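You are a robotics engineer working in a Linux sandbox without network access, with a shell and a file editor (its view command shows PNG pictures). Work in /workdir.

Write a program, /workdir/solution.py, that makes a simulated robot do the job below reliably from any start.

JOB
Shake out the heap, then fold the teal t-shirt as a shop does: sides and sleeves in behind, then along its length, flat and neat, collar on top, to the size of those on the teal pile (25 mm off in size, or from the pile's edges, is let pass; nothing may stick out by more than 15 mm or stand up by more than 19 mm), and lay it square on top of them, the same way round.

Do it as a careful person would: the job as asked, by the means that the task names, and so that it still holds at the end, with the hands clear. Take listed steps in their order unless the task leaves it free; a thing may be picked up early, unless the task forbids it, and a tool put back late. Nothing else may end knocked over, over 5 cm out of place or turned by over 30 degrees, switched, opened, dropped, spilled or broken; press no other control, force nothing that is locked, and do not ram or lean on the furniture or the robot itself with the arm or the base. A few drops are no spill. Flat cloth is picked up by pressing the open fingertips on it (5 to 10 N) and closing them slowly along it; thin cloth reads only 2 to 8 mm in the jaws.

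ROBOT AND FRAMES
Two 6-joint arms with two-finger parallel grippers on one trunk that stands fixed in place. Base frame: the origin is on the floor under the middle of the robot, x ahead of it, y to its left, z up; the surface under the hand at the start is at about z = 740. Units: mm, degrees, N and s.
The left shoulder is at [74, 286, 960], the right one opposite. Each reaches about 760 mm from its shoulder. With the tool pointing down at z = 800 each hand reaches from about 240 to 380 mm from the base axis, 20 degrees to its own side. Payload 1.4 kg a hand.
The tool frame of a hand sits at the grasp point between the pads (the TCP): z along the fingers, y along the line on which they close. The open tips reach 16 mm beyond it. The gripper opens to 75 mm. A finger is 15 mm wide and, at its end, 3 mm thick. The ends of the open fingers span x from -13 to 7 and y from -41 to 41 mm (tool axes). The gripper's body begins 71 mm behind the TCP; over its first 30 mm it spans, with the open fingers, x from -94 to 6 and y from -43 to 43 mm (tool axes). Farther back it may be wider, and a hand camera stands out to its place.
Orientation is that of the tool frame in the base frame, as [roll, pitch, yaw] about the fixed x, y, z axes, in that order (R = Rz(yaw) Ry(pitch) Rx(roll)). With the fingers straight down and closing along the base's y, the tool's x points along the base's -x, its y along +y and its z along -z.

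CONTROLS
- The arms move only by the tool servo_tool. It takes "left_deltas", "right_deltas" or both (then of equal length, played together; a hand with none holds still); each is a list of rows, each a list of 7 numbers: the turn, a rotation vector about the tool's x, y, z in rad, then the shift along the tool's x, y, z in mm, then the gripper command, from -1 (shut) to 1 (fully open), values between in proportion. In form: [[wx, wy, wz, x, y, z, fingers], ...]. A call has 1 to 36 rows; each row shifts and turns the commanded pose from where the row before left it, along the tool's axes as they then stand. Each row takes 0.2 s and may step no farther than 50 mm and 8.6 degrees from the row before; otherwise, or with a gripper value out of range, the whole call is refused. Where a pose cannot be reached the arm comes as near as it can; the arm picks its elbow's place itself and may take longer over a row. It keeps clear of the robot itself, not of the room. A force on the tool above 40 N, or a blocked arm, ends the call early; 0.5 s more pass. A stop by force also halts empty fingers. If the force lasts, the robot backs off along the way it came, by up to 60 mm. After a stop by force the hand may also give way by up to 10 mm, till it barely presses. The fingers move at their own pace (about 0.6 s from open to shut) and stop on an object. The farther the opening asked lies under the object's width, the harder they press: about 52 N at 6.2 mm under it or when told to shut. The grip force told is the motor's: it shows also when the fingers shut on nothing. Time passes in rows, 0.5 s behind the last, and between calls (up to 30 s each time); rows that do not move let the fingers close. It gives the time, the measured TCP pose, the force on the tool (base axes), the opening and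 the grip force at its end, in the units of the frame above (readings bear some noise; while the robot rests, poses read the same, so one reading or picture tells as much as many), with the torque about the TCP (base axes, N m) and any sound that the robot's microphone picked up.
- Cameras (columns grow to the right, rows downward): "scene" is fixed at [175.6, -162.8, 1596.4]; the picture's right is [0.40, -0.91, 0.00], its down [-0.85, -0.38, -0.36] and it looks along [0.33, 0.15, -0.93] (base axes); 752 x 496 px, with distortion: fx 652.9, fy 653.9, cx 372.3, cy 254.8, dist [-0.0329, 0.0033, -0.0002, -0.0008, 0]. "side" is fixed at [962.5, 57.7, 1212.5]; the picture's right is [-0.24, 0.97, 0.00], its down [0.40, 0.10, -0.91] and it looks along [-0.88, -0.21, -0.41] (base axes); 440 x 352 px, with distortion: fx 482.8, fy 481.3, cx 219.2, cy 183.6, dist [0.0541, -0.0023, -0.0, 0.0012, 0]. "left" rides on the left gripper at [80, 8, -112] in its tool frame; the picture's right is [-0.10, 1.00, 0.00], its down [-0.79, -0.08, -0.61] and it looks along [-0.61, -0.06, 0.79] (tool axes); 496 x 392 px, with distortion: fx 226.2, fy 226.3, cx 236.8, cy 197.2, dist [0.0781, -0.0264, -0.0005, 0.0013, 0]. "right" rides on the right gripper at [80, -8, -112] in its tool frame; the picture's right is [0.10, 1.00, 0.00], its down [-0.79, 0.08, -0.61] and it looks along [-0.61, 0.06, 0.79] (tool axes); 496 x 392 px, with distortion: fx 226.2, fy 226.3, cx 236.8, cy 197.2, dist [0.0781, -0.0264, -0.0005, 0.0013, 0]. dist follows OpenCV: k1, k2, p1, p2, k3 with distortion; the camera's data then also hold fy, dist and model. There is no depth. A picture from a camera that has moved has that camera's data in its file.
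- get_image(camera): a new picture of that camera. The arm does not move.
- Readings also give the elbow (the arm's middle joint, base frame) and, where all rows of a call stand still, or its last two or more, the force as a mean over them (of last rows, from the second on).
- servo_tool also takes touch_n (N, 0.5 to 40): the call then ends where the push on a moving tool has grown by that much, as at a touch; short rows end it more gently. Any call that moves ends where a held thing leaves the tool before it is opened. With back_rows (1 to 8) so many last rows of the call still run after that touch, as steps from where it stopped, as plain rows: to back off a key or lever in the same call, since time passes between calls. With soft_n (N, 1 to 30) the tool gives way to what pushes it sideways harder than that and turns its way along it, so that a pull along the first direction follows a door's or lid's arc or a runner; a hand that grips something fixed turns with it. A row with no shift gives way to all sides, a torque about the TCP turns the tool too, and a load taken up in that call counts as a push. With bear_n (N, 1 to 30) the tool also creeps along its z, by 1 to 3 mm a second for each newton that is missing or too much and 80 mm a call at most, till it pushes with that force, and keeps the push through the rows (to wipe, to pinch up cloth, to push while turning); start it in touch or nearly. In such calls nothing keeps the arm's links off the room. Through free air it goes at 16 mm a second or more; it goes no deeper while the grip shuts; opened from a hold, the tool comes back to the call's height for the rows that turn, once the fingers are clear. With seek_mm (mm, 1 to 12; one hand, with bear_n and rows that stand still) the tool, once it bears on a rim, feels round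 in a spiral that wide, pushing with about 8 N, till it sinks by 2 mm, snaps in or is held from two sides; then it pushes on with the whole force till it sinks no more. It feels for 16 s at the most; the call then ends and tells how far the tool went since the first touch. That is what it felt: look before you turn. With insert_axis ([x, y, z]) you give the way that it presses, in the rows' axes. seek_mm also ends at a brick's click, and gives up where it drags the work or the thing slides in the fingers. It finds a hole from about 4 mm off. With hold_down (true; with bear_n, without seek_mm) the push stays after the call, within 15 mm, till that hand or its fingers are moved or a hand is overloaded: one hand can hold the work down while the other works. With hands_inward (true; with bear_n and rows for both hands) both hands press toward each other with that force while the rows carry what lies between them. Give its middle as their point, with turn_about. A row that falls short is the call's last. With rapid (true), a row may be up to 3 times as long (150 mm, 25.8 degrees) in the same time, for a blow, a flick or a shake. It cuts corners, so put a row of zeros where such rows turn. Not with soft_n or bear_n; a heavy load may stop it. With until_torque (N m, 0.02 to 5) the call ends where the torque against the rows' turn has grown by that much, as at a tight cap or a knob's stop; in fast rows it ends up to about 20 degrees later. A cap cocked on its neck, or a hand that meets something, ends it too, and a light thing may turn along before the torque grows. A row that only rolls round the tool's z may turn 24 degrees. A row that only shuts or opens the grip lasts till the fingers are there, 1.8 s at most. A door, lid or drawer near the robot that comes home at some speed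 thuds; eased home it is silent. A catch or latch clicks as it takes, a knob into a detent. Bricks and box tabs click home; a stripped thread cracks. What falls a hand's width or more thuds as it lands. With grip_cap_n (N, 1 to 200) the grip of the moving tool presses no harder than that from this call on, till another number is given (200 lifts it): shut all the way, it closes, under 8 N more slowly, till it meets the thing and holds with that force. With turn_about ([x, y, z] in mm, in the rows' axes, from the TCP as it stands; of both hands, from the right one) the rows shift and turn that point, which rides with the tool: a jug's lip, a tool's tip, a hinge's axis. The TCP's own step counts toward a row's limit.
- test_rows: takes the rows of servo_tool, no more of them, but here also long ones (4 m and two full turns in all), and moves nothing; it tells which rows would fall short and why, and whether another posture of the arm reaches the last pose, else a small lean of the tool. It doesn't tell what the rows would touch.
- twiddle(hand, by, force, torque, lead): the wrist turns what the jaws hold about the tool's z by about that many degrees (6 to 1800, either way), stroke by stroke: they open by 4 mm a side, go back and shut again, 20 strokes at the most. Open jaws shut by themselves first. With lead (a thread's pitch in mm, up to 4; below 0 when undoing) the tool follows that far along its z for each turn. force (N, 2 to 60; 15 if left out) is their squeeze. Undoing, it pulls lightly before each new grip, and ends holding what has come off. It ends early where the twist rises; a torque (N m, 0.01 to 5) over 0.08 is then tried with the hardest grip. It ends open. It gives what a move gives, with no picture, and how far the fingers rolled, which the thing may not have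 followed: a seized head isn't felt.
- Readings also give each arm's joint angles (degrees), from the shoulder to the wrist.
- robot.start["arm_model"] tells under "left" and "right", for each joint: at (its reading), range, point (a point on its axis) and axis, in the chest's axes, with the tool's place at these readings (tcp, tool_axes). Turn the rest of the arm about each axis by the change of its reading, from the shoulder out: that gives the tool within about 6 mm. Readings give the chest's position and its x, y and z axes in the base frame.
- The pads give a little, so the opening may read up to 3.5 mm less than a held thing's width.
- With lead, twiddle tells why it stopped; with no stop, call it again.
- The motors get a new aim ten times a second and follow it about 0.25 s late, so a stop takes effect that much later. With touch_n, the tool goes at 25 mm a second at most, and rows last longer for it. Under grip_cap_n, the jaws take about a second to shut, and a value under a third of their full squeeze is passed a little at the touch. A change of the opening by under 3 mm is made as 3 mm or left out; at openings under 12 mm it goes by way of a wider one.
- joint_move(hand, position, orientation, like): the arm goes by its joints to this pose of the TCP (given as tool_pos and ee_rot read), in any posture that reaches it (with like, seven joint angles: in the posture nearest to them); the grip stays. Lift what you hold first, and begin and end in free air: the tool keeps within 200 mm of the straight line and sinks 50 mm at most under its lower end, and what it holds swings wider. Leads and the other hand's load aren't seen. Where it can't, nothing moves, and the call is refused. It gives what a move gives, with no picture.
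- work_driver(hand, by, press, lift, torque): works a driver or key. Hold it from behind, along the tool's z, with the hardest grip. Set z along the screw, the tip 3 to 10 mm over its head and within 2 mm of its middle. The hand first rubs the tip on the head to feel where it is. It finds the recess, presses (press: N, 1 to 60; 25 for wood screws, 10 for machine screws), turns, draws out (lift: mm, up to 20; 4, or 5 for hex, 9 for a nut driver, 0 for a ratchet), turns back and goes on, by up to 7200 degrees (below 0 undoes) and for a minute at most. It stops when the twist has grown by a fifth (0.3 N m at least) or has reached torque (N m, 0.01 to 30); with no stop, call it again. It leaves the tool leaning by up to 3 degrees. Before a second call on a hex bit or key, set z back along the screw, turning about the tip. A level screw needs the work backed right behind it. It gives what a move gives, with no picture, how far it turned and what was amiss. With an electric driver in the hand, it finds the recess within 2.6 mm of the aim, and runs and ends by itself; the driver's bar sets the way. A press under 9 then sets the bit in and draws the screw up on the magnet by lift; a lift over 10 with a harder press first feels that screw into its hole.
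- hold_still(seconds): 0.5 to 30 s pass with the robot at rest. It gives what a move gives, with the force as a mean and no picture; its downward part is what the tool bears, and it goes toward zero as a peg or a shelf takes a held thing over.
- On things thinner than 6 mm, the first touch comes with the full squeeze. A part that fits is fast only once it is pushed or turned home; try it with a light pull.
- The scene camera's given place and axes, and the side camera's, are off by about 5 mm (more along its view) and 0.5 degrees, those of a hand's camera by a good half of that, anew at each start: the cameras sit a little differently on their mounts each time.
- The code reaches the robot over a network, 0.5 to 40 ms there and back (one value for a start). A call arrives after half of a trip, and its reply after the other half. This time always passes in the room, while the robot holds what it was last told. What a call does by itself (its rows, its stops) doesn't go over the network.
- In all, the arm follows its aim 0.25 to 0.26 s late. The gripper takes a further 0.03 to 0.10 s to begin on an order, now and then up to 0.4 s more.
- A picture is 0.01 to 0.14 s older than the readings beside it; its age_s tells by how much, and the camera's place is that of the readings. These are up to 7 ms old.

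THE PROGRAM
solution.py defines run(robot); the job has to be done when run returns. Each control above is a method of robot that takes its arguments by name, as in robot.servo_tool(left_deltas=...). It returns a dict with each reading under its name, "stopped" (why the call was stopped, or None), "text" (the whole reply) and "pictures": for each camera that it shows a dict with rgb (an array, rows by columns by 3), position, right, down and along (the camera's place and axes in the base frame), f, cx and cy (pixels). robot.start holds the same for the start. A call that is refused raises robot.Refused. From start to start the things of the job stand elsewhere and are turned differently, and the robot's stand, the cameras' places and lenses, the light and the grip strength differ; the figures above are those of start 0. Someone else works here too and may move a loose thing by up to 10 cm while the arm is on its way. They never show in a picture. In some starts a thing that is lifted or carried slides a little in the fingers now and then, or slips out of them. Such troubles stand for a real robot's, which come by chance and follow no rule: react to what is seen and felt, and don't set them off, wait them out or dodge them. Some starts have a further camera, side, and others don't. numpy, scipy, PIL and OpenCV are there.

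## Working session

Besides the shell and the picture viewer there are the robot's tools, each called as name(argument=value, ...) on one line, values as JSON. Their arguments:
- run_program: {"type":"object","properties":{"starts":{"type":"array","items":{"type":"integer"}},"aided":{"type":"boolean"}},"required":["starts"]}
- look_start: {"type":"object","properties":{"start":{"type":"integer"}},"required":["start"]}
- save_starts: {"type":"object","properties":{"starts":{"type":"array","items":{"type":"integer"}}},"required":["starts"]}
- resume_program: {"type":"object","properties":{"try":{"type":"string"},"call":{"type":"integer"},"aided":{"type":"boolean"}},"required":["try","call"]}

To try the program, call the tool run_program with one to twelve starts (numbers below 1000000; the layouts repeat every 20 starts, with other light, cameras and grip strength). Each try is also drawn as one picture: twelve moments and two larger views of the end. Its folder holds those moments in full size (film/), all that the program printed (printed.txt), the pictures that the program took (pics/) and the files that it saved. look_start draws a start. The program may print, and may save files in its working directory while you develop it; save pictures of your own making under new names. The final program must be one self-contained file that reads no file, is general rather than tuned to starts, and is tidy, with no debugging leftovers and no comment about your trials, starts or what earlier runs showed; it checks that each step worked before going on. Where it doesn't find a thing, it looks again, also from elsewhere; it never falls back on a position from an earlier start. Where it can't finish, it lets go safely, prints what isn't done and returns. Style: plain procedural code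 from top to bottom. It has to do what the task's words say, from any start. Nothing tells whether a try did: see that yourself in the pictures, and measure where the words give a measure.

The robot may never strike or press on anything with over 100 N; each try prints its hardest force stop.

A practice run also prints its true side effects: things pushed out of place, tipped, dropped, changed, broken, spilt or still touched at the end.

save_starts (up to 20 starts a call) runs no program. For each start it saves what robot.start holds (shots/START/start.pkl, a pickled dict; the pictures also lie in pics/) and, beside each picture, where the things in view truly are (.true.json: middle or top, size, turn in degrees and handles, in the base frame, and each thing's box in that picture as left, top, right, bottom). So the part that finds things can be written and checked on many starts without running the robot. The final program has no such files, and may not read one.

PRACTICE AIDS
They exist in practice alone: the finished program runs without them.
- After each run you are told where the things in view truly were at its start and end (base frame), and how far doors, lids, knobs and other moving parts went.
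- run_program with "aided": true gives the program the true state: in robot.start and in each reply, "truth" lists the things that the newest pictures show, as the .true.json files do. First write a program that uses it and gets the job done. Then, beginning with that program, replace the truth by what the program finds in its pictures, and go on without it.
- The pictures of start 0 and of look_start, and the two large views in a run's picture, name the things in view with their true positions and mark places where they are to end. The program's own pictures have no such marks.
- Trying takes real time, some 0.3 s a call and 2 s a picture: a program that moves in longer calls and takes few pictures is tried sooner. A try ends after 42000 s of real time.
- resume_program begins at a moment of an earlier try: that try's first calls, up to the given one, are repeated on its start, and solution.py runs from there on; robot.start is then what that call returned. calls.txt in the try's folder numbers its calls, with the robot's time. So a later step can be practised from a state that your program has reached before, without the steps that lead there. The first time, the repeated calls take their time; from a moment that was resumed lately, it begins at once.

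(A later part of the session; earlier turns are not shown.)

```bash
cd /workdir; cat w/parts/b_see.py
```

```text
from a_motion import *
# ---------------------------------------------------------------- outlines on the table

TABLE_SIZE = (800.0, 1400.0)
BOARD_SIZE = (392.0, 322.0)
PILE_SIZE = (372.0, 286.0)
PILE_Z = TABLE_Z + 47
# Landmarks: their size, the layer of a picture that shows their edge, its height and its least step.
TABLE = {"table": (TABLE_SIZE, "light", TABLE_Z, 0.12)}
BOARD = {"board": (BOARD_SIZE, "wood", TABLE_Z + 5, 0.35)}

# The map of the table top: cell size, and the place of every cell.
CELL = 2.5
MAP_ORIGIN = np.array([50.0, -1000.0])
MAP_XY = MAP_ORIGIN + CELL * np.moveaxis(np.mgrid[:440, :640], 0, -1)


def rectangle(length, width):
    return np.array([(-1, -1), (1, -1), (1, 1), (-1, 1), (-1, -1)]) * (length / 2, width / 2)


def turned(points, degrees):
    c, s = unit(degrees)
    return np.asarray(points, float) @ np.array([[c, s], [-s, c]])


def placed(points, pose):
    """From a thing's own frame to the base frame; pose is x, y and turn."""
    return turned(points, pose[2]) + pose[:2]


def local(points, pose):
    return turned(np.asarray(points, float) - pose[:2], -pose[2])


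def inside(points, pose, size, margin=0):
    return (np.abs(local(points, pose)) < np.array(size) / 2 - margin).all(-1)


def beads(corners, spacing):
    """Points along a counter-clockwise line of corners, and their outward normals."""
    points, normals = [], []
    for a, b in zip(corners[:-1], corners[1:]):
        length = np.linalg.norm(b - a)
        count = max(1, round(length / spacing))
        points += [a + (b - a) * (k + 0.5) / count for k in range(count)]
        normals += [turned((b - a) / length, -90)] * count
    return np.array(points), np.array(normals)


def on_map(field, points):
    cells = (np.asarray(points, float) - MAP_ORIGIN) / CELL
    return ndimage.map_coordinates(np.asarray(field, np.float32), np.moveaxis(cells, -1, 0).reshape(2, -1),
                                   order=1).reshape(cells.shape[:-1])


def slopes_of(field, band):
    """The field's gradient on a map of half the size, smoothed over band mm; nan counts as no slope."""
    slopes = np.gradient(cv2.GaussianBlur(np.asarray(field, np.float32), (5, 5), 1)[::2, ::2])
    return np.array([cv2.GaussianBlur(np.nan_to_num(slope), (0, 0), band / CELL / 2) for slope in slopes])


def best_poses(slopes, points, normals, turns):
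    """For each turn, the place where a field falls off most across the outline; best first."""
    shape = (384, 480)
    spectra = np.fft.rfft2(slopes, shape)
    found = []
    for turn in turns:
        cells = np.round(turned(points, turn) / (2 * CELL)).astype(int) % shape
        kernel = np.zeros((2, *shape), np.float32)
        np.add.at(kernel, (slice(None), *cells.T), -turned(normals, turn).T)
        score = np.fft.irfft2((spectra * np.fft.rfft2(kernel).conj()).sum(0), shape)
        score = score[:slopes.shape[1], :slopes.shape[2]]
        cell = np.unravel_index(score.argmax(), score.shape)
        found.append((score[cell], np.array([*(MAP_ORIGIN + 2 * CELL * np.array(cell)), turn])))
    return [pose for _, pose in sorted(found, key=lambda item: -item[0])]


def edge_offsets(value_at, points, normals, reach, least):
    """How far along each normal the value falls most steeply; nan where it does not."""
    steps = np.arange(-reach - 4, reach + 4.01, 1.0)
    values = value_at(points[:, None] + normals[:, None] * steps[:, None])
    falls = ndimage.gaussian_filter1d(values[:, :-8] - values[:, 8:], 1.5, axis=1)
    best = np.nan_to_num(falls).argmax(1)
    sure = (falls[np.arange(len(best)), best] > least) & (best > 0) & (best < falls.shape[1] - 1)
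    return np.where(sure, steps[best + 4], np.nan)


def settle(field, points, normals, pose, reaches=(25, 12, 8)):
    """Draws an outline onto the field's edge; gives the pose and what is left at each point."""
    def offsets(reach):
        return edge_offsets(lambda p: on_map(field, p), placed(points, pose), turned(normals, pose[2]), reach, 0.3)

    pose = np.array(pose, float)
    for reach in reaches:
        off = offsets(reach)
        sure = np.isfinite(off)
        if sure.sum() < 5:
            break
        across = turned(normals[sure], pose[2])
        goal = placed(points[sure], pose) + across * off[sure, None]
        pose = pose + least_squares(
            lambda step: np.r_[((placed(points[sure], pose + step) - goal) * across).sum(1), 0.05 * step],
            np.zeros(3), loss="cauchy", f_scale=reach / 3).x
    return pose, offsets(30)


# ---------------------------------------------------------------- seeing

# Two postures of both arms; their four pictures cover the part of the table that is in reach.
VIEWS = ({"left": (2, 25, 79, 71, -43, -100), "right": (52, -2, 91, 74, -28, -106)},
         {"left": (-55, 3, 69, 79, 37, 110), "right": (-16, 24, 60, 82, -24, -110)})
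# Lower views, like the stances of the work, that serve to calibrate the arms: left x, y, heading, tilt.
NEAR_VIEWS = ((300, 300, 0, 0), (600, 300, 0, 30), (300, 200, 60, 0), (350, 330, -70, 0))
# What the shut gripper hides of its own camera's picture, in focal lengths from the centre.
GRIPPER_SHADOW = np.array([(-0.08, -0.22), (0.08, -0.22), (0.38, 0.22), (0.44, 0.41), (0.86, 0.45),
                           (0.86, 1.5), (-0.86, 1.5), (-0.86, 0.45), (-0.44, 0.41), (-0.38, 0.22)])
BEAM = (160.0, 440.0, 900.0)   # how far the robot's own beam reaches ahead, sideways and up

# How large each part of a camera's error is likely to be.
HAND_SPREAD = np.array([0.5, 0.5, 0.5, 3.5, 1.5, 3.5, 2.5, 2.5, 2.5, 0.3, 0.3, 0.3, 2, 2, 2.5])
SPREAD = {"left": HAND_SPREAD, "right": HAND_SPREAD, "scene": np.array([0.35, 0.35, 0.35, 3.5, 3.5, 3.5])}

world = {}   # the poses of the table, the board and the pile, as last seen


def prepare(picture, camera, joints=None):
    """Adds to a picture its brightness, tealness and woodness, and how far each pixel is from its rims."""
    rgb = picture["rgb"].astype(np.float32)
    clear = np.ones(rgb.shape[:2], np.uint8)
    if camera in HANDS:
        shadow = GRIPPER_SHADOW * picture["f"] + (picture["cx"], picture["cy"])
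        cv2.fillPoly(clear, [shadow.round().astype(np.int32)], 0)
    bright, spread = rgb.mean(2), np.ptp(rgb, axis=2)
    plain = (clear > 0) & (spread < 0.35 * bright)
    white = np.median(rgb[plain & (bright >= np.percentile(bright[plain], 60))], axis=0)
    red, green, blue = np.moveaxis(cv2.GaussianBlur(rgb / white, (0, 0), 0.6), -1, 0)
    light = np.log((red + green + blue) / 3 + 0.05)
    teal = np.clip((np.minimum(green, 1.15 * blue) - red) / (green + red + 0.08) / 0.27, 0, 1)
    return {**picture, "camera": camera, "joints": joints,
            "colour": np.dstack([red, green, blue]),
            "light": light, "teal": teal,
            "cloth": np.where((teal < 0.4) & (light < -1.1), np.float32("nan"), teal),
            "wood": np.clip((red - blue) / (red + blue + 0.15) / 0.27, 0, 1),
            "clear": cv2.distanceTransform(np.pad(clear, 1), cv2.DIST_L2, 3)[1:-1, 1:-1]}


def eye(picture, error=None):
    """True place and axes of the camera that took a picture."""
    camera = picture["camera"]
    error = errors[camera] if error is None else error
    place, axes = np.array(picture["position"]), np.array([picture["right"], picture["down"], picture["along"]]).T
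    if camera in HANDS:
        read_tool, read_axes = pose_for(camera, picture["joints"])
        true_tool, true_axes = true_pose(camera, picture["joints"], error)
        turn = true_axes @ read_axes.T
        place, axes = true_tool + turn @ (place - read_tool), turn @ axes
    return place + axes @ error[-3:], axes @ cv2.Rodrigues(np.radians(error[-6:-3]))[0]


def in_picture(picture, layer, points, z, error=None):
    """A layer of the picture at points of a level plane; nan where these are not in view."""
    place, axes = eye(picture, error)
    rays = (points - place[:2]) @ axes[:2] + (z - place[2]) * axes[2]
    x, y = np.moveaxis(np.clip(rays[..., :2] / np.maximum(rays[..., 2:], 1), -1.4, 1.4), -1, 0)
    k1, k2, p1, p2, k3 = picture["dist"]
    r2 = x * x + y * y
    scale = 1 + k1 * r2 + k2 * r2 ** 2 + k3 * r2 ** 3
    u = (picture["f"] * (x * scale + 2 * p1 * x * y + p2 * (r2 + 2 * x * x)) + picture["cx"]).astype(np.float32)
    v = (picture["fy"] * (y * scale + p1 * (r2 + 2 * y * y) + 2 * p2 * x * y) + picture["cy"]).astype(np.float32)
    passing = place[:2] + (points - place[:2]) * (place[2] - BEAM[2]) / (place[2] - z)
    hidden = (passing[..., 0] < BEAM[0]) & (np.abs(passing[..., 1]) < BEAM[1])
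    values = cv2.remap(picture[layer], u, v, cv2.INTER_LINEAR)
    values[hidden | (r2 > 1.95) | (cv2.remap(picture["clear"], u, v, cv2.INTER_LINEAR) < 2)] = np.nan
    return values


def chart(pictures, layer, z, past_pile=False):
    """Maps a layer at height z, each cell mostly from the picture that sees it best; nan where none does."""
    total, weights = 0, 0
    for picture in pictures:
        place, _ = eye(picture)
        slant = np.linalg.norm(MAP_XY - place[:2], axis=-1) / (place[2] - z)
        margin = np.nan_to_num(in_picture(picture, "clear", MAP_XY, z))
        values = in_picture(picture, layer, MAP_XY, z)
        weight = np.minimum(margin / 15, 1) ** 2 / (0.4 + slant ** 2) ** 4
        if past_pile:
            for height in (z, PILE_Z):
                passing = place[:2] + (MAP_XY - place[:2]) * (place[2] - height) / (place[2] - z)
                weight *= ~inside(passing, world["board"], BOARD_SIZE, -5)
        weight = (weight[..., None] if values.ndim == 3 else weight) * np.isfinite(values)
        total, weights = total + weight * np.nan_to_num(values), weights + weight
    return (total / np.where(weights > 1e-8, weights, np.nan)).astype(np.float32)


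def sightings(picture, landmarks, reach):
    """Rays to where a picture shows the landmarks' edges, with the points of the edges that they belong to."""
    place, axes = eye(picture)
    for name, (size, layer, z, least) in landmarks.items():
        points, normals = beads(rectangle(*size), 12)
        where, across = placed(points, world[name]), turned(normals, world[name][2])
        off = edge_offsets(lambda p: in_picture(picture, layer, p, z), where, across, reach, least)
        rays = np.c_[where + across * off[:, None], np.full(len(off), z)] - place
        pixel = np.maximum((rays ** 2).sum(1) / (place[2] - z) / 230, 1.2)
        shaded = (normals[:, 0] > 0.5) & (name == "table")   # the wall's shadow blurs the far edge
        sure = pixel < 9
        yield name, z, rays[sure] @ axes, points[sure], normals[sure], (pixel + 12 * shaded)[sure]


def align(pictures, landmarks, reaches, cameras=()):
    """Adjusts the landmarks' poses, and these cameras' errors, till all pictures agree on the landmarks' edges."""
    unknowns = {**{camera: errors[camera] for camera in cameras}, **{name: world[name] for name in landmarks}}
    state = np.concatenate(list(unknowns.values()))
    cuts = np.cumsum([len(value) for value in unknowns.values()])[:-1]
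    prior = np.diag(np.concatenate([SPREAD[camera] ** -2 for camera in cameras] + [np.zeros(3 * len(landmarks))]))

    def misfit(values):
        trial, terms = dict(zip(unknowns, np.split(values, cuts))), []
        for picture, edges in zip(pictures, seen):
            place, axes = eye(picture, trial.get(picture["camera"]))
            for name, z, rays, points, normals, pixel in edges:
                rays = rays @ axes.T
                hits = place[:2] + rays[:, :2] * (z - place[2]) / rays[:, 2:]
                terms.append(((local(hits, trial[name]) - points) * normals).sum(1) / pixel)
        return np.concatenate(terms)

    for reach in reaches:
        seen = [list(sightings(picture, landmarks, reach)) for picture in pictures]
        off = misfit(state)
        slopes = np.array([misfit(state + nudge) - off for nudge in 0.01 * np.eye(len(state))]).T / 0.01
        step = np.zeros(len(state))
        for tolerance in np.geomspace(reach / 3, max(0.5, reach / 12), 12):
            weighted = slopes.T * 0.3 / tolerance ** 2 / (1 + ((off + slopes @ step) / tolerance) ** 2)
            step = -np.linalg.solve(weighted @ slopes + prior + 1e-3 * np.eye(len(state)),
                                    weighted @ off + prior @ state)
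        state = state + step
        for name, value in zip(unknowns, np.split(state, cuts)):
            (errors if name in errors else world)[name] = value


def best_wrist(pictures, landmarks):
    """Tries all likely offsets of a wrist and gives those that show the landmarks' edges best."""
    trials = np.mgrid[-9:9.1:1, -4:4.1:1, -10:10.1:1.25].reshape(3, -1).T @ np.eye(3, len(HAND_SPREAD), 3)
    oddness = ((trials / HAND_SPREAD) ** 2).sum(1)
    trials, score = trials[oddness < 10], -oddness[oddness < 10] / 4
    for name, (size, layer, z, least) in landmarks.items():
        points, normals = beads(rectangle(*size), 25)
        where, across = placed(points, world[name]), turned(normals, world[name][2])
        line = where[:, None] + across[:, None] * np.array([-35, -12, 12])[:, None]
        for index, trial in enumerate(trials):
            for picture in pictures:
                deep, inside, outside = in_picture(picture, layer, line, z, trial).T
                score[index] += np.nansum(np.clip((inside - outside) / least, 0, 2) * (deep > outside))
    return trials[score.argmax()]


def calibrate(high, low):
    """Finds the table, the board, and how the arms and cameras truly stand against their readings."""
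    slopes = sum(slopes_of(in_picture(picture, "light", MAP_XY, TABLE_Z), 20) for picture in high)
    world["table"] = best_poses(slopes, *beads(rectangle(*TABLE_SIZE), 20), range(-30, 31, 2))[0]
    align(high, TABLE, (80, 60, 40, 20), errors)
    slopes = sum(slopes_of(in_picture(picture, "teal", MAP_XY, PILE_Z), 15) for picture in high)
    world["board"] = best_poses(slopes, *beads(rectangle(*PILE_SIZE), 10), range(-44, 45, 2))[0]
    align(high, TABLE | BOARD, (35, 20), errors)
    for hand in HANDS:
        errors[hand] = best_wrist([picture for picture in high if picture["camera"] == hand], TABLE | BOARD)
    align(high + low, TABLE | BOARD, (30, 25, 20, 12, 8, 6, 6), errors)


def find_board(pictures):
    wood = np.where(inside(MAP_XY, world["table"], TABLE_SIZE, -40), chart(pictures, "wood", TABLE_Z + 5), np.nan)
    world["board"] = best_poses(slopes_of(wood, 5), *beads(rectangle(*BOARD_SIZE), 10), range(-44, 45, 2))[0]
    align(pictures, BOARD, (15, 8, 6))


def take_picture(camera):
    joints = joints_for(camera, *aim[camera][:2]) if camera in HANDS else None
    return prepare(robot.get_image(camera=camera)["pictures"][camera], camera, joints)


def look(hands=HANDS):
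    """Pictures of the table from above, by the cameras of these empty hands."""
    pictures = []
    for view in VIEWS:
        sweep({hand: [view[hand]] for hand in hands}, grip=-1, rest=1)
        pictures += [take_picture(hand) for hand in hands]
    sweep({hand: [REST[hand]] for hand in hands})
    return pictures


def find_bearings():
    """Looks from above and from nearby, and calibrates by what is seen."""
    high, low = [take_picture("scene")] + look(), []
    for x, y, heading, tilt in NEAR_VIEWS:
        sweep({hand: [joints_for(hand, np.array([x, y * SIDE[hand], 940.0]), tool_axes(heading * SIDE[hand], tilt))]
               for hand in HANDS}, rest=1)
        low += [take_picture(hand) for hand in HANDS]
    sweep({hand: [REST[hand]] for hand in HANDS})
    calibrate(high, low)
```

```bash
cd /workdir; cat w/parts/c_hands.py
```

```text
from b_see import *
# ---------------------------------------------------------------- working with the fingertips

FINGER = 14.0   # from the grasp point to where cloth is held, along the fingers
SLANT = 0.55   # how far off square the board can be pushed
# The hand's camera, body and wrist: where they are on the tool, how far the robot's beam keeps them off, and their girth.
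BULKY_PARTS = (((80, 0, -112), (201, 490, 892), 30), ((-44, 0, -100), (252, 540, 1060), 55), ((-44, 0, -166), (0, 0, 0), 55))
SWIVELS, TILTS = np.meshgrid(np.arange(-90, 91, 5.0), np.arange(-30, 124, 3.0), indexing="ij")


def tip_of(hand, read=False):
    """Where the fingertips are told to be, or where they are read to be, corrected."""
    axes = Rotation.from_euler("xyz", readings[hand + "_ee_rot"], degrees=True).as_matrix()
    position, axes = true_pose(hand, joints_for(hand, *((measured(hand), axes) if read else aim[hand][:2])))
    return position + FINGER * axes[:, 2]


def stance(hand):
    """Heading and tilt of the tool, as it is told to be."""
    axes = true_pose(hand, joints_for(hand, *aim[hand][:2]))[1]
    heading = wrap(bearing(axes[:, :2] @ unit(90 + rolls[hand] * SIDE[hand])) - 90)
    return heading, np.degrees(np.arctan2(axes[:2, 2] @ unit(heading), -axes[2, 2]))


def clear_of_shelf(place, girth):
    """Furniture may stand a hand's width beyond the table's left end."""
    return local(place, world["table"])[..., 1] < TABLE_SIZE[1] / 2 + 60 - girth


def options(hand, tip, heading, firmness=1.0, lean=0, roll=0, finger=FINGER):
    """Joint angles and awkwardness of every stance that puts the fingertips here; inf where none does."""
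    axes = tool_axes(heading + SWIVELS, TILTS, -roll * SIDE[hand])
    joints = true_joints(hand, tip - finger * axes[..., 2], axes)
    room = np.minimum(joints - JOINT_LOW, JOINT_HIGH - joints)
    clear = room.min(-1) > 0
    for corner, gap in (((100, 0, -112), 22), ((0, 50, -75), -8), ((0, -50, -75), -8)):
        place = at_height(tip, max(tip[2], TABLE_Z + 6)) + axes @ np.subtract(corner, (0, 0, finger))
        clear &= place[..., 2] > gap + np.where(inside(place[..., :2], world["board"], PILE_SIZE, -15), PILE_Z, TABLE_Z)
    tool, axes = pose_for(hand, joints)
    clear &= reach(hand, (tool - axes @ (44.4, 0, 166.2))[..., :2]) > 80   # the wrist keeps off the turntable's axis
    elbow = shoulder(hand)[:2] + np.moveaxis((20 + 324 * unit(joints[..., 1])[1]) * unit(joints[..., 0]), 0, -1)
    clear &= clear_of_shelf(elbow, 50)
    for part, keep_out, girth in BULKY_PARTS:
        place = tool + axes @ part
        clear &= (np.abs(place) > keep_out).any(-1) & clear_of_shelf(place[..., :2], girth)
    cost = firmness * (SWIVELS / 20) ** 2 + ((TILTS - lean) / (12 if lean else 50)) ** 2
    cost += (np.maximum(0, 10 - room) ** 2).sum(-1) / 60
    return joints, np.where(clear, cost, np.inf)


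def awkwardness(hand, tip, heading=0.0, firmness=1.0, lean=0, roll=0):
    return options(hand, tip, heading, firmness, lean, roll)[1].min()


def postures(hand, tips, turns, firmness, lean, start=None):
    """The smoothest and least awkward joint angles along a path of the fingertips; turns are headings and rolls."""
    def change(swivel, tilt):
        return ((SWIVELS - swivel) / 5) ** 2 + ((TILTS - tilt) / 6) ** 2

    totals, choices = [], []
    total = np.zeros(SWIVELS.shape) if start is None else change(start[0] - turns[0][0], start[1])
    steps = -np.add.outer(np.arange(-3, 4) ** 2, (np.arange(-6, 7) / 2) ** 2)
    for tip, (heading, roll) in zip(tips, turns):
        joints, cost = options(hand, tip, heading, firmness, lean, roll)
        total = ndimage.grey_erosion(total, structure=steps, mode="nearest") + cost
        if not np.isfinite(total.min()):
            raise Trouble(f"the {hand} hand cannot reach {np.round(tip)}")
        totals.append(total)
        choices.append(joints)
    path, onward = [], 0
    for total, joints in zip(totals[::-1], choices[::-1]):
        best = np.unravel_index((total + onward).argmin(), total.shape)
        onward = change(SWIVELS[best], TILTS[best])
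        path.append(joints[best])
    return path[::-1]


def carry(paths, headings=None, pace=45, firmness=1.0, lean=0, roll=None):
    """Moves the fingertips together along lines of points, turning evenly to the given headings and roll."""
    corners = {hand: np.array([tip_of(hand), *path], float) for hand, path in paths.items()}
    legs = np.max([np.linalg.norm(np.diff(points, axis=0), axis=1) for points in corners.values()], axis=0)
    turn = max(abs(heading - stance(hand)[0]) for hand, heading in headings.items()) if headings else 0
    counts = np.ceil(np.maximum(legs / pace, turn / 8 * legs / (legs.sum() + 1e-6))).clip(1).astype(int)
    routes = {}
    for hand, points in corners.items():
        tips = np.vstack([np.linspace(a, b, count + 1)[1:] for a, b, count in zip(points, points[1:], counts)])
        first = stance(hand)
        last = headings[hand] if headings else first[0], rolls[hand] if roll is None else roll
        routes[hand] = postures(hand, tips, np.linspace((first[0], rolls[hand]), last, len(tips) + 1)[1:], firmness, lean, first)
    if roll is not None:
        rolls.update(dict.fromkeys(paths, roll))
    sweep(routes, 140)


def shift(moves, grip=None, rows=1):
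    """Small moves of the hands that leave their turn as it is."""
    play({hand: [(aim[hand][0] + np.array(move) * k / rows, aim[hand][1]) for k in range(1, rows + 1)]
          for hand, move in moves.items()}, grip)


def ease_off(hands):
    """Takes the push off hands that press on the table, so that they do not spring aside when they rise."""
    shift({hand: measured(hand) - aim[hand][0] for hand in hands}, rows=2)


def retire(hands):
    """Takes empty hands up and back to where they rest."""
    routes = {}
    for hand in hands:
        joints = joints_for(hand, *aim[hand][:2])
        raised = joints - (0, 25, 0, 0, 0, 0) if aim[hand][0][2] < 1000 else joints
        routes[hand] = [raised, REST[hand]]
    sweep(routes)


def peek(hand, spot, offsets=(-90, 90)):
    """Pictures of the table before and behind a spot, by the camera of an empty hand."""
    pictures = []
    for offset in offsets:
        joints, cost = options(hand, at_height(np.add(spot, (offset, 0)), TABLE_Z), 0, 3, finger=320)
        sweep({hand: [joints[np.unravel_index(cost.argmin(), cost.shape)]]}, grip=-1, rest=1)
        pictures.append(take_picture(hand))
    return pictures


def hover(spots, headings, grip, firmness, lean=0, roll=0, height=18):
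    """Brings open hands from above to just over their spots."""
    routes = {}
    for hand, spot in spots.items():
        tips = [at_height(spot, TABLE_Z + height + above) for above in (152, 102, 52, 0)]
        routes[hand] = postures(hand, tips, [(headings[hand], roll)] * 4, firmness, lean)
        rolls[hand] = roll
    sweep({hand: route[:3] for hand, route in routes.items()}, grip=grip)
    sweep({hand: route[3:] for hand, route in routes.items()}, pace=30)


def press(spots, force=8):
    """Lowers the fingertips onto their spots till they bear on the table with about this force."""
    unloaded = {hand: readings[hand + "_contact_force"][2] for hand in spots}
    give = {hand: reach(hand, spot) ** 2 / 86000 for hand, spot in spots.items()}   # mm for each newton
    shift({hand: at_height(0.7 * (spot - tip_of(hand, read=True)[:2]).clip(-10, 10),
                           TABLE_Z - 4 - 0.65 * force * give[hand] - tip_of(hand)[2]) for hand, spot in spots.items()}, rows=3)
    excess = {hand: np.clip(readings[hand + "_contact_force"][2] - unloaded[hand] - force, -4, 6) for hand in spots}
    if max(map(abs, excess.values())) > 2:
        shift({hand: excess[hand] * give[hand] * UP for hand in spots})


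def pinch(spots, headings, opening=0.4, firmness=1.0, lean=0, thick=()):
    """Presses the open fingertips on the cloth and shuts them along it, across the heading.

    The hands named in thick open wider, as they have to pick up both of the shirt's layers."""
    def openings(wider):
        return {hand: min(opening + 0.25 * (hand in thick) + wider, 1) for hand in spots}

    hover(spots, headings, openings(0), firmness, lean)
    for wider in (0.2, 0.4, 0.4):
        press(spots)
        shift({hand: (0, 0, 0) for hand in spots}, grip=-1)
        holding.update(hand for hand in spots if readings[hand + "_grip_width"] > (2.7 if hand in thick else 1))
        spots = {hand: spot for hand, spot in spots.items() if hand not in holding}
        if not spots:
            return
        shift({hand: (0, 0, 0) for hand in spots}, grip=openings(wider))
        shift({hand: (0, 0, TABLE_Z + 25 - tip_of(hand)[2]) for hand in spots}, rows=3)
    raise Trouble("the fingers did not pick up the cloth")


def let_go(hands):
    """Opens the hands and draws them up."""
    holding.difference_update(hands)
    shift({hand: (0, 0, 0) for hand in hands}, grip=0.1)
    carry({hand: [at_height(tip_of(hand), max(tip_of(hand)[2] + 30, TABLE_Z + 200))] for hand in hands}, pace=40, firmness=0.3)


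def gap():
    return np.linalg.norm(tip_of("left", read=True) - tip_of("right", read=True))


def pull_taut():
    """Moves the hands apart till the cloth between them holds them back; gives its length."""
    across = tip_of("left") - tip_of("right")
    across /= np.linalg.norm(across)
    while gap() < 860:
        strain = np.linalg.norm(tip_of("left") - tip_of("right")) - gap()
        if strain > 30:
            return gap()
        carry({hand: [tip_of(hand) + (50 - strain) / 2 * SIDE[hand] * across] for hand in HANDS}, firmness=0.3)
    raise Trouble("the hands do not hold the same cloth")


def shake(hands, stroke, times=2):
    carry({hand: [tip_of(hand) + np.array(stroke) * out for out in (1, 1, 0, 0) * times] for hand in hands},
          pace=140, firmness=0.3)


def slide(hand, spot, poses, heading, opening):
    """Slides cloth through poses under the fingertips; the spot and the heading are in its own frame."""
    hover({hand: placed(spot, poses[0])}, {hand: poses[0][2] + heading}, opening, 3, height=35)
    carry({hand: [at_height(placed(spot, poses[0]), TABLE_Z - 7)]}, pace=15, firmness=3)
    spot = local(tip_of(hand, read=True)[:2], poses[0])
    carry({hand: [at_height(placed(spot, pose), TABLE_Z - 7) for pose in poses[1:]]}, {hand: poses[-1][2] + heading}, 32, 3)
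    shift({hand: at_height(placed(spot, poses[-1]) - tip_of(hand, read=True)[:2], 0)})
    ease_off([hand])
    carry({hand: [tip_of(hand) + z * UP for z in (50, 180)]})
    retire([hand])


def moved(pose, step):
    """A pose shifted along its own axes."""
    return np.array([*placed(step, pose), pose[2]])


def pivoted(pose, pivot, turn):
    """A pose swung about one of its own points till it has this turn."""
    return moved(np.array([*placed(pivot, pose), turn]), np.negative(pivot))


def push_line(board, goal):
    """Where a fingertip starts, meets the board's long edge and ends, to push it to the goal and turn it on the way."""
    ahead, aside = local(goal[:2], board)
    if abs(aside) < 20 < abs(ahead):   # lengthwise it can only be moved in a zigzag
        ahead, aside = ahead / 2, np.copysign(ahead / 2 / SLANT, -200 - board[1])
    side, turn = np.sign(aside), np.clip(np.radians(goal[2] - board[2]) / abs(aside), -0.0014, 0.0014)
    way = np.array([np.clip(ahead / abs(aside) + side * turn * BOARD_SIZE[1] / 2, -SLANT, SLANT), side])
    contact = -way * (BOARD_SIZE[1] / 2 + 3) + (48000 * turn * side, 0)
    for nearer in range(0, 201, 20):
        line = placed(contact - (nearer, 0) + np.outer([-16, 0, min(abs(aside) + 16, 260 - nearer)], way), board)
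        if awkwardness("right", at_height(line[0], TABLE_Z), board[2], 10) < 8:
            return line
    raise Trouble("the board's edge is out of reach")


def move_board(goal, good=lambda pose: False):
    """Pushes the board towards a goal with the right hand's shut fingers till it is seen in a good place."""
    for _ in range(9):
        board = world["board"]
        if good(board) or np.abs(local(goal[:2], board)).max() <= 20:
            return
        print('board', board, 'goal', goal)
        start, contact, end = push_line(board, goal)
        hover({"right": start}, {"right": board[2]}, -1, 10)
        carry({"right": [at_height(point, TABLE_Z + 1) for point in (start, end)]}, {"right": board[2]}, 15, 10)
        clear = end + start - contact
        carry({"right": [at_height(clear, TABLE_Z + 10), at_height(clear, TABLE_Z + 190)]}, firmness=3)
        retire(["right"])
        find_board(look())
    raise Trouble("the board would not slide to its place")
```

```bash
cd /workdir; sed -n 1,270p w/parts/d_shirt.py
```

```text
from c_hands import *
# ---------------------------------------------------------------- finding the shirt

# The shirt's own frame starts in the middle of its hem; x runs across it, and the collar lies towards -y.
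HALF_OUTLINE = -np.array([(231, 0), (238, 395), (283, 377), (357, 482), (323, 532), (213, 607),
                          (93, 657), (78, 673), (50, 658), (20, 652)], float)
OUTLINE = np.vstack([HALF_OUTLINE, HALF_OUTLINE[::-1] * (-1, 1), HALF_OUTLINE[:1]])
CUFF = HALF_OUTLINE[3]   # the near sleeve's outermost tip
FOLD = 139.0   # from the middle to a side fold
SHOULDER, NECK, COLLAR = -637.0, -652.0, -673.0   # where the shirt ends: at a side fold, in the middle, and at most


def largest_patch(field):
    labels, count = ndimage.label(ndimage.binary_opening(field > 0.5, iterations=2))
    sizes = np.bincount(labels.ravel())[1:]
    if not count or sizes.max() * CELL ** 2 < 1500:
        raise Trouble("the shirt is not in sight")
    return ndimage.binary_fill_holes(ndimage.binary_dilation(labels == 1 + sizes.argmax(), iterations=3, mask=field > 0.5))


def cloth_on_table(pictures, z=TABLE_Z + 3):
    """A map that is 1 on the shirt, 0 on the bare table and nan where neither is seen; and the shirt's cells."""
    field = chart(pictures, "cloth", z, past_pile=True)
    shirt = largest_patch(field)
    return np.where(shirt, np.fmax(field, ndimage.binary_erosion(shirt, iterations=2)), field), shirt


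def heap_on_table():
    """The cells that the shirt covers in every view, so that its height adds nothing to its outline."""
    pictures = look()
    views = [in_picture(picture, "cloth", MAP_XY, TABLE_Z + 6) for picture in pictures]
    views.append(np.where(np.abs(MAP_XY[..., 1] + 40) < 240,
                          in_picture(take_picture("scene"), "cloth", MAP_XY, TABLE_Z + 6), np.nan))
    return largest_patch(np.where(inside(MAP_XY, world["board"], BOARD_SIZE, -10), 0, np.fmin.reduce(views)))


def outermost_tip(shirt, origin):
    """The shirt's tip that is farthest from origin: where to pinch it, and the way that it points."""
    points = MAP_XY[shirt]
    tip = points[np.linalg.norm(points - origin, axis=1).argmax()]
    direction = bearing(tip - points[np.linalg.norm(points - tip, axis=1) < 60].mean(0))
    tip = points[np.linalg.norm(points - tip, axis=1) < 25].mean(0)
    return tip, direction


def piece(wanted):
    points, normals = beads(OUTLINE, 8)
    keep = wanted(*points.T)
    return points[keep], normals[keep]


# Pieces of the outline on the side that is nearer to the robot.
HEM_PIECE = piece(lambda x, y: (x < 20) & (y > -220))
SHOULDER_PIECE = piece(lambda x, y: (x < 85) & (y < -590))
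TOP_PIECE = piece(lambda x, y: (x < 90) & (y < -300))
# The two ends of the shirt once its sides are folded in.
CHEST_END = tuple(map(np.vstack, zip(piece(lambda x, y: (np.abs(x) < FOLD) & (y < -600)),
                                     beads(np.array([(-FOLD, -450), (-FOLD, SHOULDER)]), 8),
                                     beads(np.array([(FOLD, SHOULDER), (FOLD, -450)]), 8))))
HEM_END = beads(np.array([(FOLD, -170), (FOLD, 0), (-FOLD, 0), (-FOLD, -170)]), 8)
PAST_HEM = 68.0   # how far beyond the hem the shoulders are laid


def fit(field, outline, pose, tolerance=5):
    """Settles a piece of the outline on the map; gives its pose and the share of it that fits."""
    pose, off = settle(field, *outline, pose)
    return pose, np.mean(np.abs(off) < tolerance)


def search(field, outline, turns, tolerance=5):
    poses = best_poses(slopes_of(field, tolerance + 1), *outline, turns)
    return max((fit(field, outline, pose, tolerance) for pose in poses[:5]), key=lambda found: found[1])


def edge_at(field, pose, start, end, reach=45):
    """How far the cloth's edge lies outside of a line in the frame of pose; outside is on the line's right."""
    points, normals = beads(np.array([start, end], float), 8)
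    off = edge_offsets(lambda p: on_map(field, p), placed(points, pose), turned(normals, pose[2]), reach, 0.3)
    if np.isfinite(off).mean() < 0.3:
        raise Trouble("an edge of the shirt is not where it should be")
    return np.nanmedian(off)


def shows_print(pictures, pose):
    chest = placed(np.mgrid[-70:71:5, -530:-420:5].reshape(2, -1).T, pose)
    share = np.mean(on_map(chart(pictures, "teal", TABLE_Z + 3), chest) < 0.4)
    print("print", share)
    return share > 0.025


# ---------------------------------------------------------------- room on the table

def on_table(points, margin):
    return inside(points, world["table"], TABLE_SIZE, margin).all()


def choose_bed():
    """Where the shirt is to lie once its sides are folded: collar to the right, on the table and in reach."""
    return np.array([445.0, max(y for y in range(100, 291, 5) if y == 100 or on_table((790, y), 0)), 0.0])


def board_places(side, turn):
    """Places on the table to which the board can be pushed from where it belongs, the nearest first."""
    for distance in range(0, 520, 10):
        for slant in sorted(np.linspace(-0.9, 0.9, 9) * SLANT, key=abs):
            pose = np.array([*placed(distance * np.array([slant, side]), world["home"]), turn])
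            if on_table(placed(rectangle(*BOARD_SIZE), pose), -70):
                yield pose


def make_room():
    """Slides the board to the right till it is clear of the bed, but still in reach."""
    def effort(pose):
        return reach("right", placed((0, -BOARD_SIZE[1] / 2), pose)).clip(570) + 0.3 * np.linalg.norm(pose - world["home"])

    def room(pose):
        return COLLAR - local(placed(rectangle(*BOARD_SIZE), pose), world["bed"])[:, 1].max()

    goal = min((pose for pose in board_places(-1, world["bed"][2]) if room(pose) > 55), key=effort)
    print("room", goal, reach("right", placed((0, -BOARD_SIZE[1] / 2), goal)))
    move_board(goal, lambda pose: room(pose) > 28)


# ---------------------------------------------------------------- from a heap to a flat shirt

def across(direction, hand, spot):
    """The heading at which the jaws shut along a direction."""
    outward = bearing(spot - shoulder(hand)[:2]) / 2
    return outward + wrap(2 * (direction + 90 - outward)) / 2


def pinch_tip(hand, shirt, origin):
    spot, direction = outermost_tip(shirt, origin)
    pinch({hand: spot}, {hand: across(direction, hand, spot)})


def gather_tip(trail):
    """The left jaws shut across the whole trailing tip, so that they take as much of the front as of the back."""
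    points = MAP_XY[trail]
    heading = np.clip(outermost_tip(trail, (430, -640))[1], 60, 120) - 180
    along, aside = turned(points, -heading).T
    depth = along.min() + 20
    width = aside[(np.abs(along - depth) < 8) & (np.abs(aside - aside[along.argmin()]) < 55)]
    print("gather", heading, np.ptp(width))
    pinch({"left": turned((depth, (width.min() + width.max()) / 2), heading)}, {"left": heading}, 0.65, 2, thick=["left"])


def raised(hand, height):
    return at_height(tip_of(hand), max(tip_of(hand)[2], TABLE_Z + height))


def hold_up(middle, length, height, roll=0):
    """Raises the cloth between the hands, level and taut; gives its length."""
    carry({hand: [raised(hand, 90), (450, middle + SIDE[hand] * length / 2, TABLE_Z + height)] for hand in HANDS},
          dict.fromkeys(HANDS, 0), 60, 0.3, roll=roll)
    return pull_taut()


def take_heap():
    """Takes the shirt by its outermost tip, with the right hand if that reaches it."""
    shirt = heap_on_table()
    middle = MAP_XY[shirt].mean(0)
    shirt &= np.minimum(reach("left", MAP_XY), reach("right", MAP_XY)) < 680
    shirt &= inside(MAP_XY, world["table"], TABLE_SIZE, 15) & (MAP_XY[..., 0] > 250)
    spot, _ = outermost_tip(shirt, middle)
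    pinch_tip("right" if reach("right", spot) < max(650, reach("left", spot)) else "left", shirt, middle)


def hand_over():
    """The left hand trails the shirt to the right, where the right hand takes the same tip."""
    retire(["right"])
    carry({"left": [raised("left", 160), (420, 170, 1400), (420, 140, 1100), (420, -150, TABLE_Z + 50),
                    (420, -200, TABLE_Z + 15)]}, {"left": -45}, 60, 0.1)
    let_go(["left"])
    retire(["left"])
    pinch_tip("right", heap_on_table(), (420, 370))


def shake_out(middle):
    """Shakes the shirt from the right hand, and takes the trailing corner with the left; gives their distance."""
    for z in (1440, 1180):
        retire(["left"])
        carry({"right": [raised("right", 160), (400, -10, 1300), (360, 10, 1500)]}, {"right": 45}, 60, 0.1)
        shake(["right"], (-60, -110, 0))
        carry({"right": [(380, -70, z), (410, -300, z - 15), (430, -450, z - 190)]}, {"right": -10}, 45, 0.1)
        trail = np.where(MAP_XY[..., 1] > -280, chart(peek("left", (405, -40)), "cloth", TABLE_Z + 3), 0)
        if (trail > 0.5).sum() * CELL ** 2 > 3000:
            gather_tip(largest_patch(trail))
            return hold_up(middle, min(gap(), 630), 550)
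    raise Trouble("the shirt does not hang down from the hand")


def lay_away(middle, length, start, far, height):
    """Sweeps the shirt between the hands away over the table, so fast that what hangs down trails and lands flat."""
    def first_in_reach(choices, z):
        x = next((x for x in choices if all(awkwardness(hand, np.array([x, lanes[hand], TABLE_Z + z]), 0, 0.3, roll=rolls[hand]) < 8
                                            for hand in HANDS)), choices[-1])
        print("lay", x, z, length)
        return x, TABLE_Z + z

    lanes = {hand: middle + SIDE[hand] * (length + 16) / 2 for hand in HANDS}
    ends = np.array([first_in_reach(range(270, 450, 10), start), first_in_reach(range(far, 700, -5), height)])
    for shares, pace in (((0,), 40), ((0, 0, 0.17, 0.34, 0.51, 0.66, 0.78, 0.87, 0.93, 0.97, 1), 140)):
        way = ends[0] + np.outer(shares, ends[1] - ends[0])
        carry({hand: [(x, lanes[hand], z) for x, z in way] for hand in HANDS}, dict.fromkeys(HANDS, 0), pace, 0.3)


def take_one_side():
    """Regrips till the hands hold a shoulder and the hem's corner on the same side."""
    middle = max(y for y in range(-200, 31, 5) if on_table((740, y + 375), 0))
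    for attempt in range(10):
        if "right" not in holding:
            hand_over()
        length = shake_out(middle)
        print("diagonal", length)
        if length < 735:   # not yet a sleeve and the opposite corner
            let_go(["left" if length > 600 and attempt % 3 < 2 else "right"])
            continue
        shake(HANDS, (-130, 0, 0))
        lay_away(middle, length, 490, 740, 75)
        let_go(["right"])
        pose, share = search(cloth_on_table(peek("right", (400, middle - 90)))[0], TOP_PIECE, range(-63, -26, 3), 14)
        print("sleeve", pose, share)
        if share > 0.55:
            pinch({"right": placed((-208, -598), pose)}, {"right": pose[2]})
            return
    raise Trouble("the shirt would not open")


# ---------------------------------------------------------------- folding

def spread_out():
    """Shakes the shirt by a shoulder and a corner of the hem, and lays it out."""
    middle = world["bed"][1] - 305
    length = hold_up(middle, 530, 630, 20)
    print("side", length)
    shake(HANDS, (-130, 0, 0))
    length = pull_taut()
    print("side", length)
    lay_away(middle, length, 595, 820, 110)
    let_go(HANDS)
    retire(HANDS)


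def outermost(shirt, pose, way, low, high):
    """The shirt's last point in one direction, within a box; all in the frame of pose."""
    points = local(MAP_XY[shirt], pose)
    points = points[((points > low) & (points < high)).all(1)]
    if not len(points):
        raise Trouble("the shirt does not lie spread out")
    return points[points @ way > (points @ way).max() - 4].mean(0)


def find_flat_shirt():
    """Maps the spread shirt; gives its pose as the hem and as the near shoulder show it, and whether it lies face up."""
    pictures = look()
    field, shirt = cloth_on_table(pictures)
    (hem, hem_share), (top, top_share) = (search(field, outline, range(-21, 22, 3)) for outline in (HEM_PIECE, SHOULDER_PIECE))
    print("inspect", hem, hem_share, top, top_share)
    if min(hem_share, top_share) < 0.55 or np.linalg.norm(placed((0, NECK), top) - placed((0, NECK), hem)) > 90:
        raise Trouble("the shirt does not lie flat")
    return field, shirt, hem, top, shows_print(pictures, top)


def hem_corner(shirt, hem):
    return outermost(shirt, hem, (-1, 1), (-300, -150), (0, 50))


def fold_first_side():
    """Lifts the shirt, face up, by the near fold line, so that this side drops behind it, and lays it on its face."""
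```

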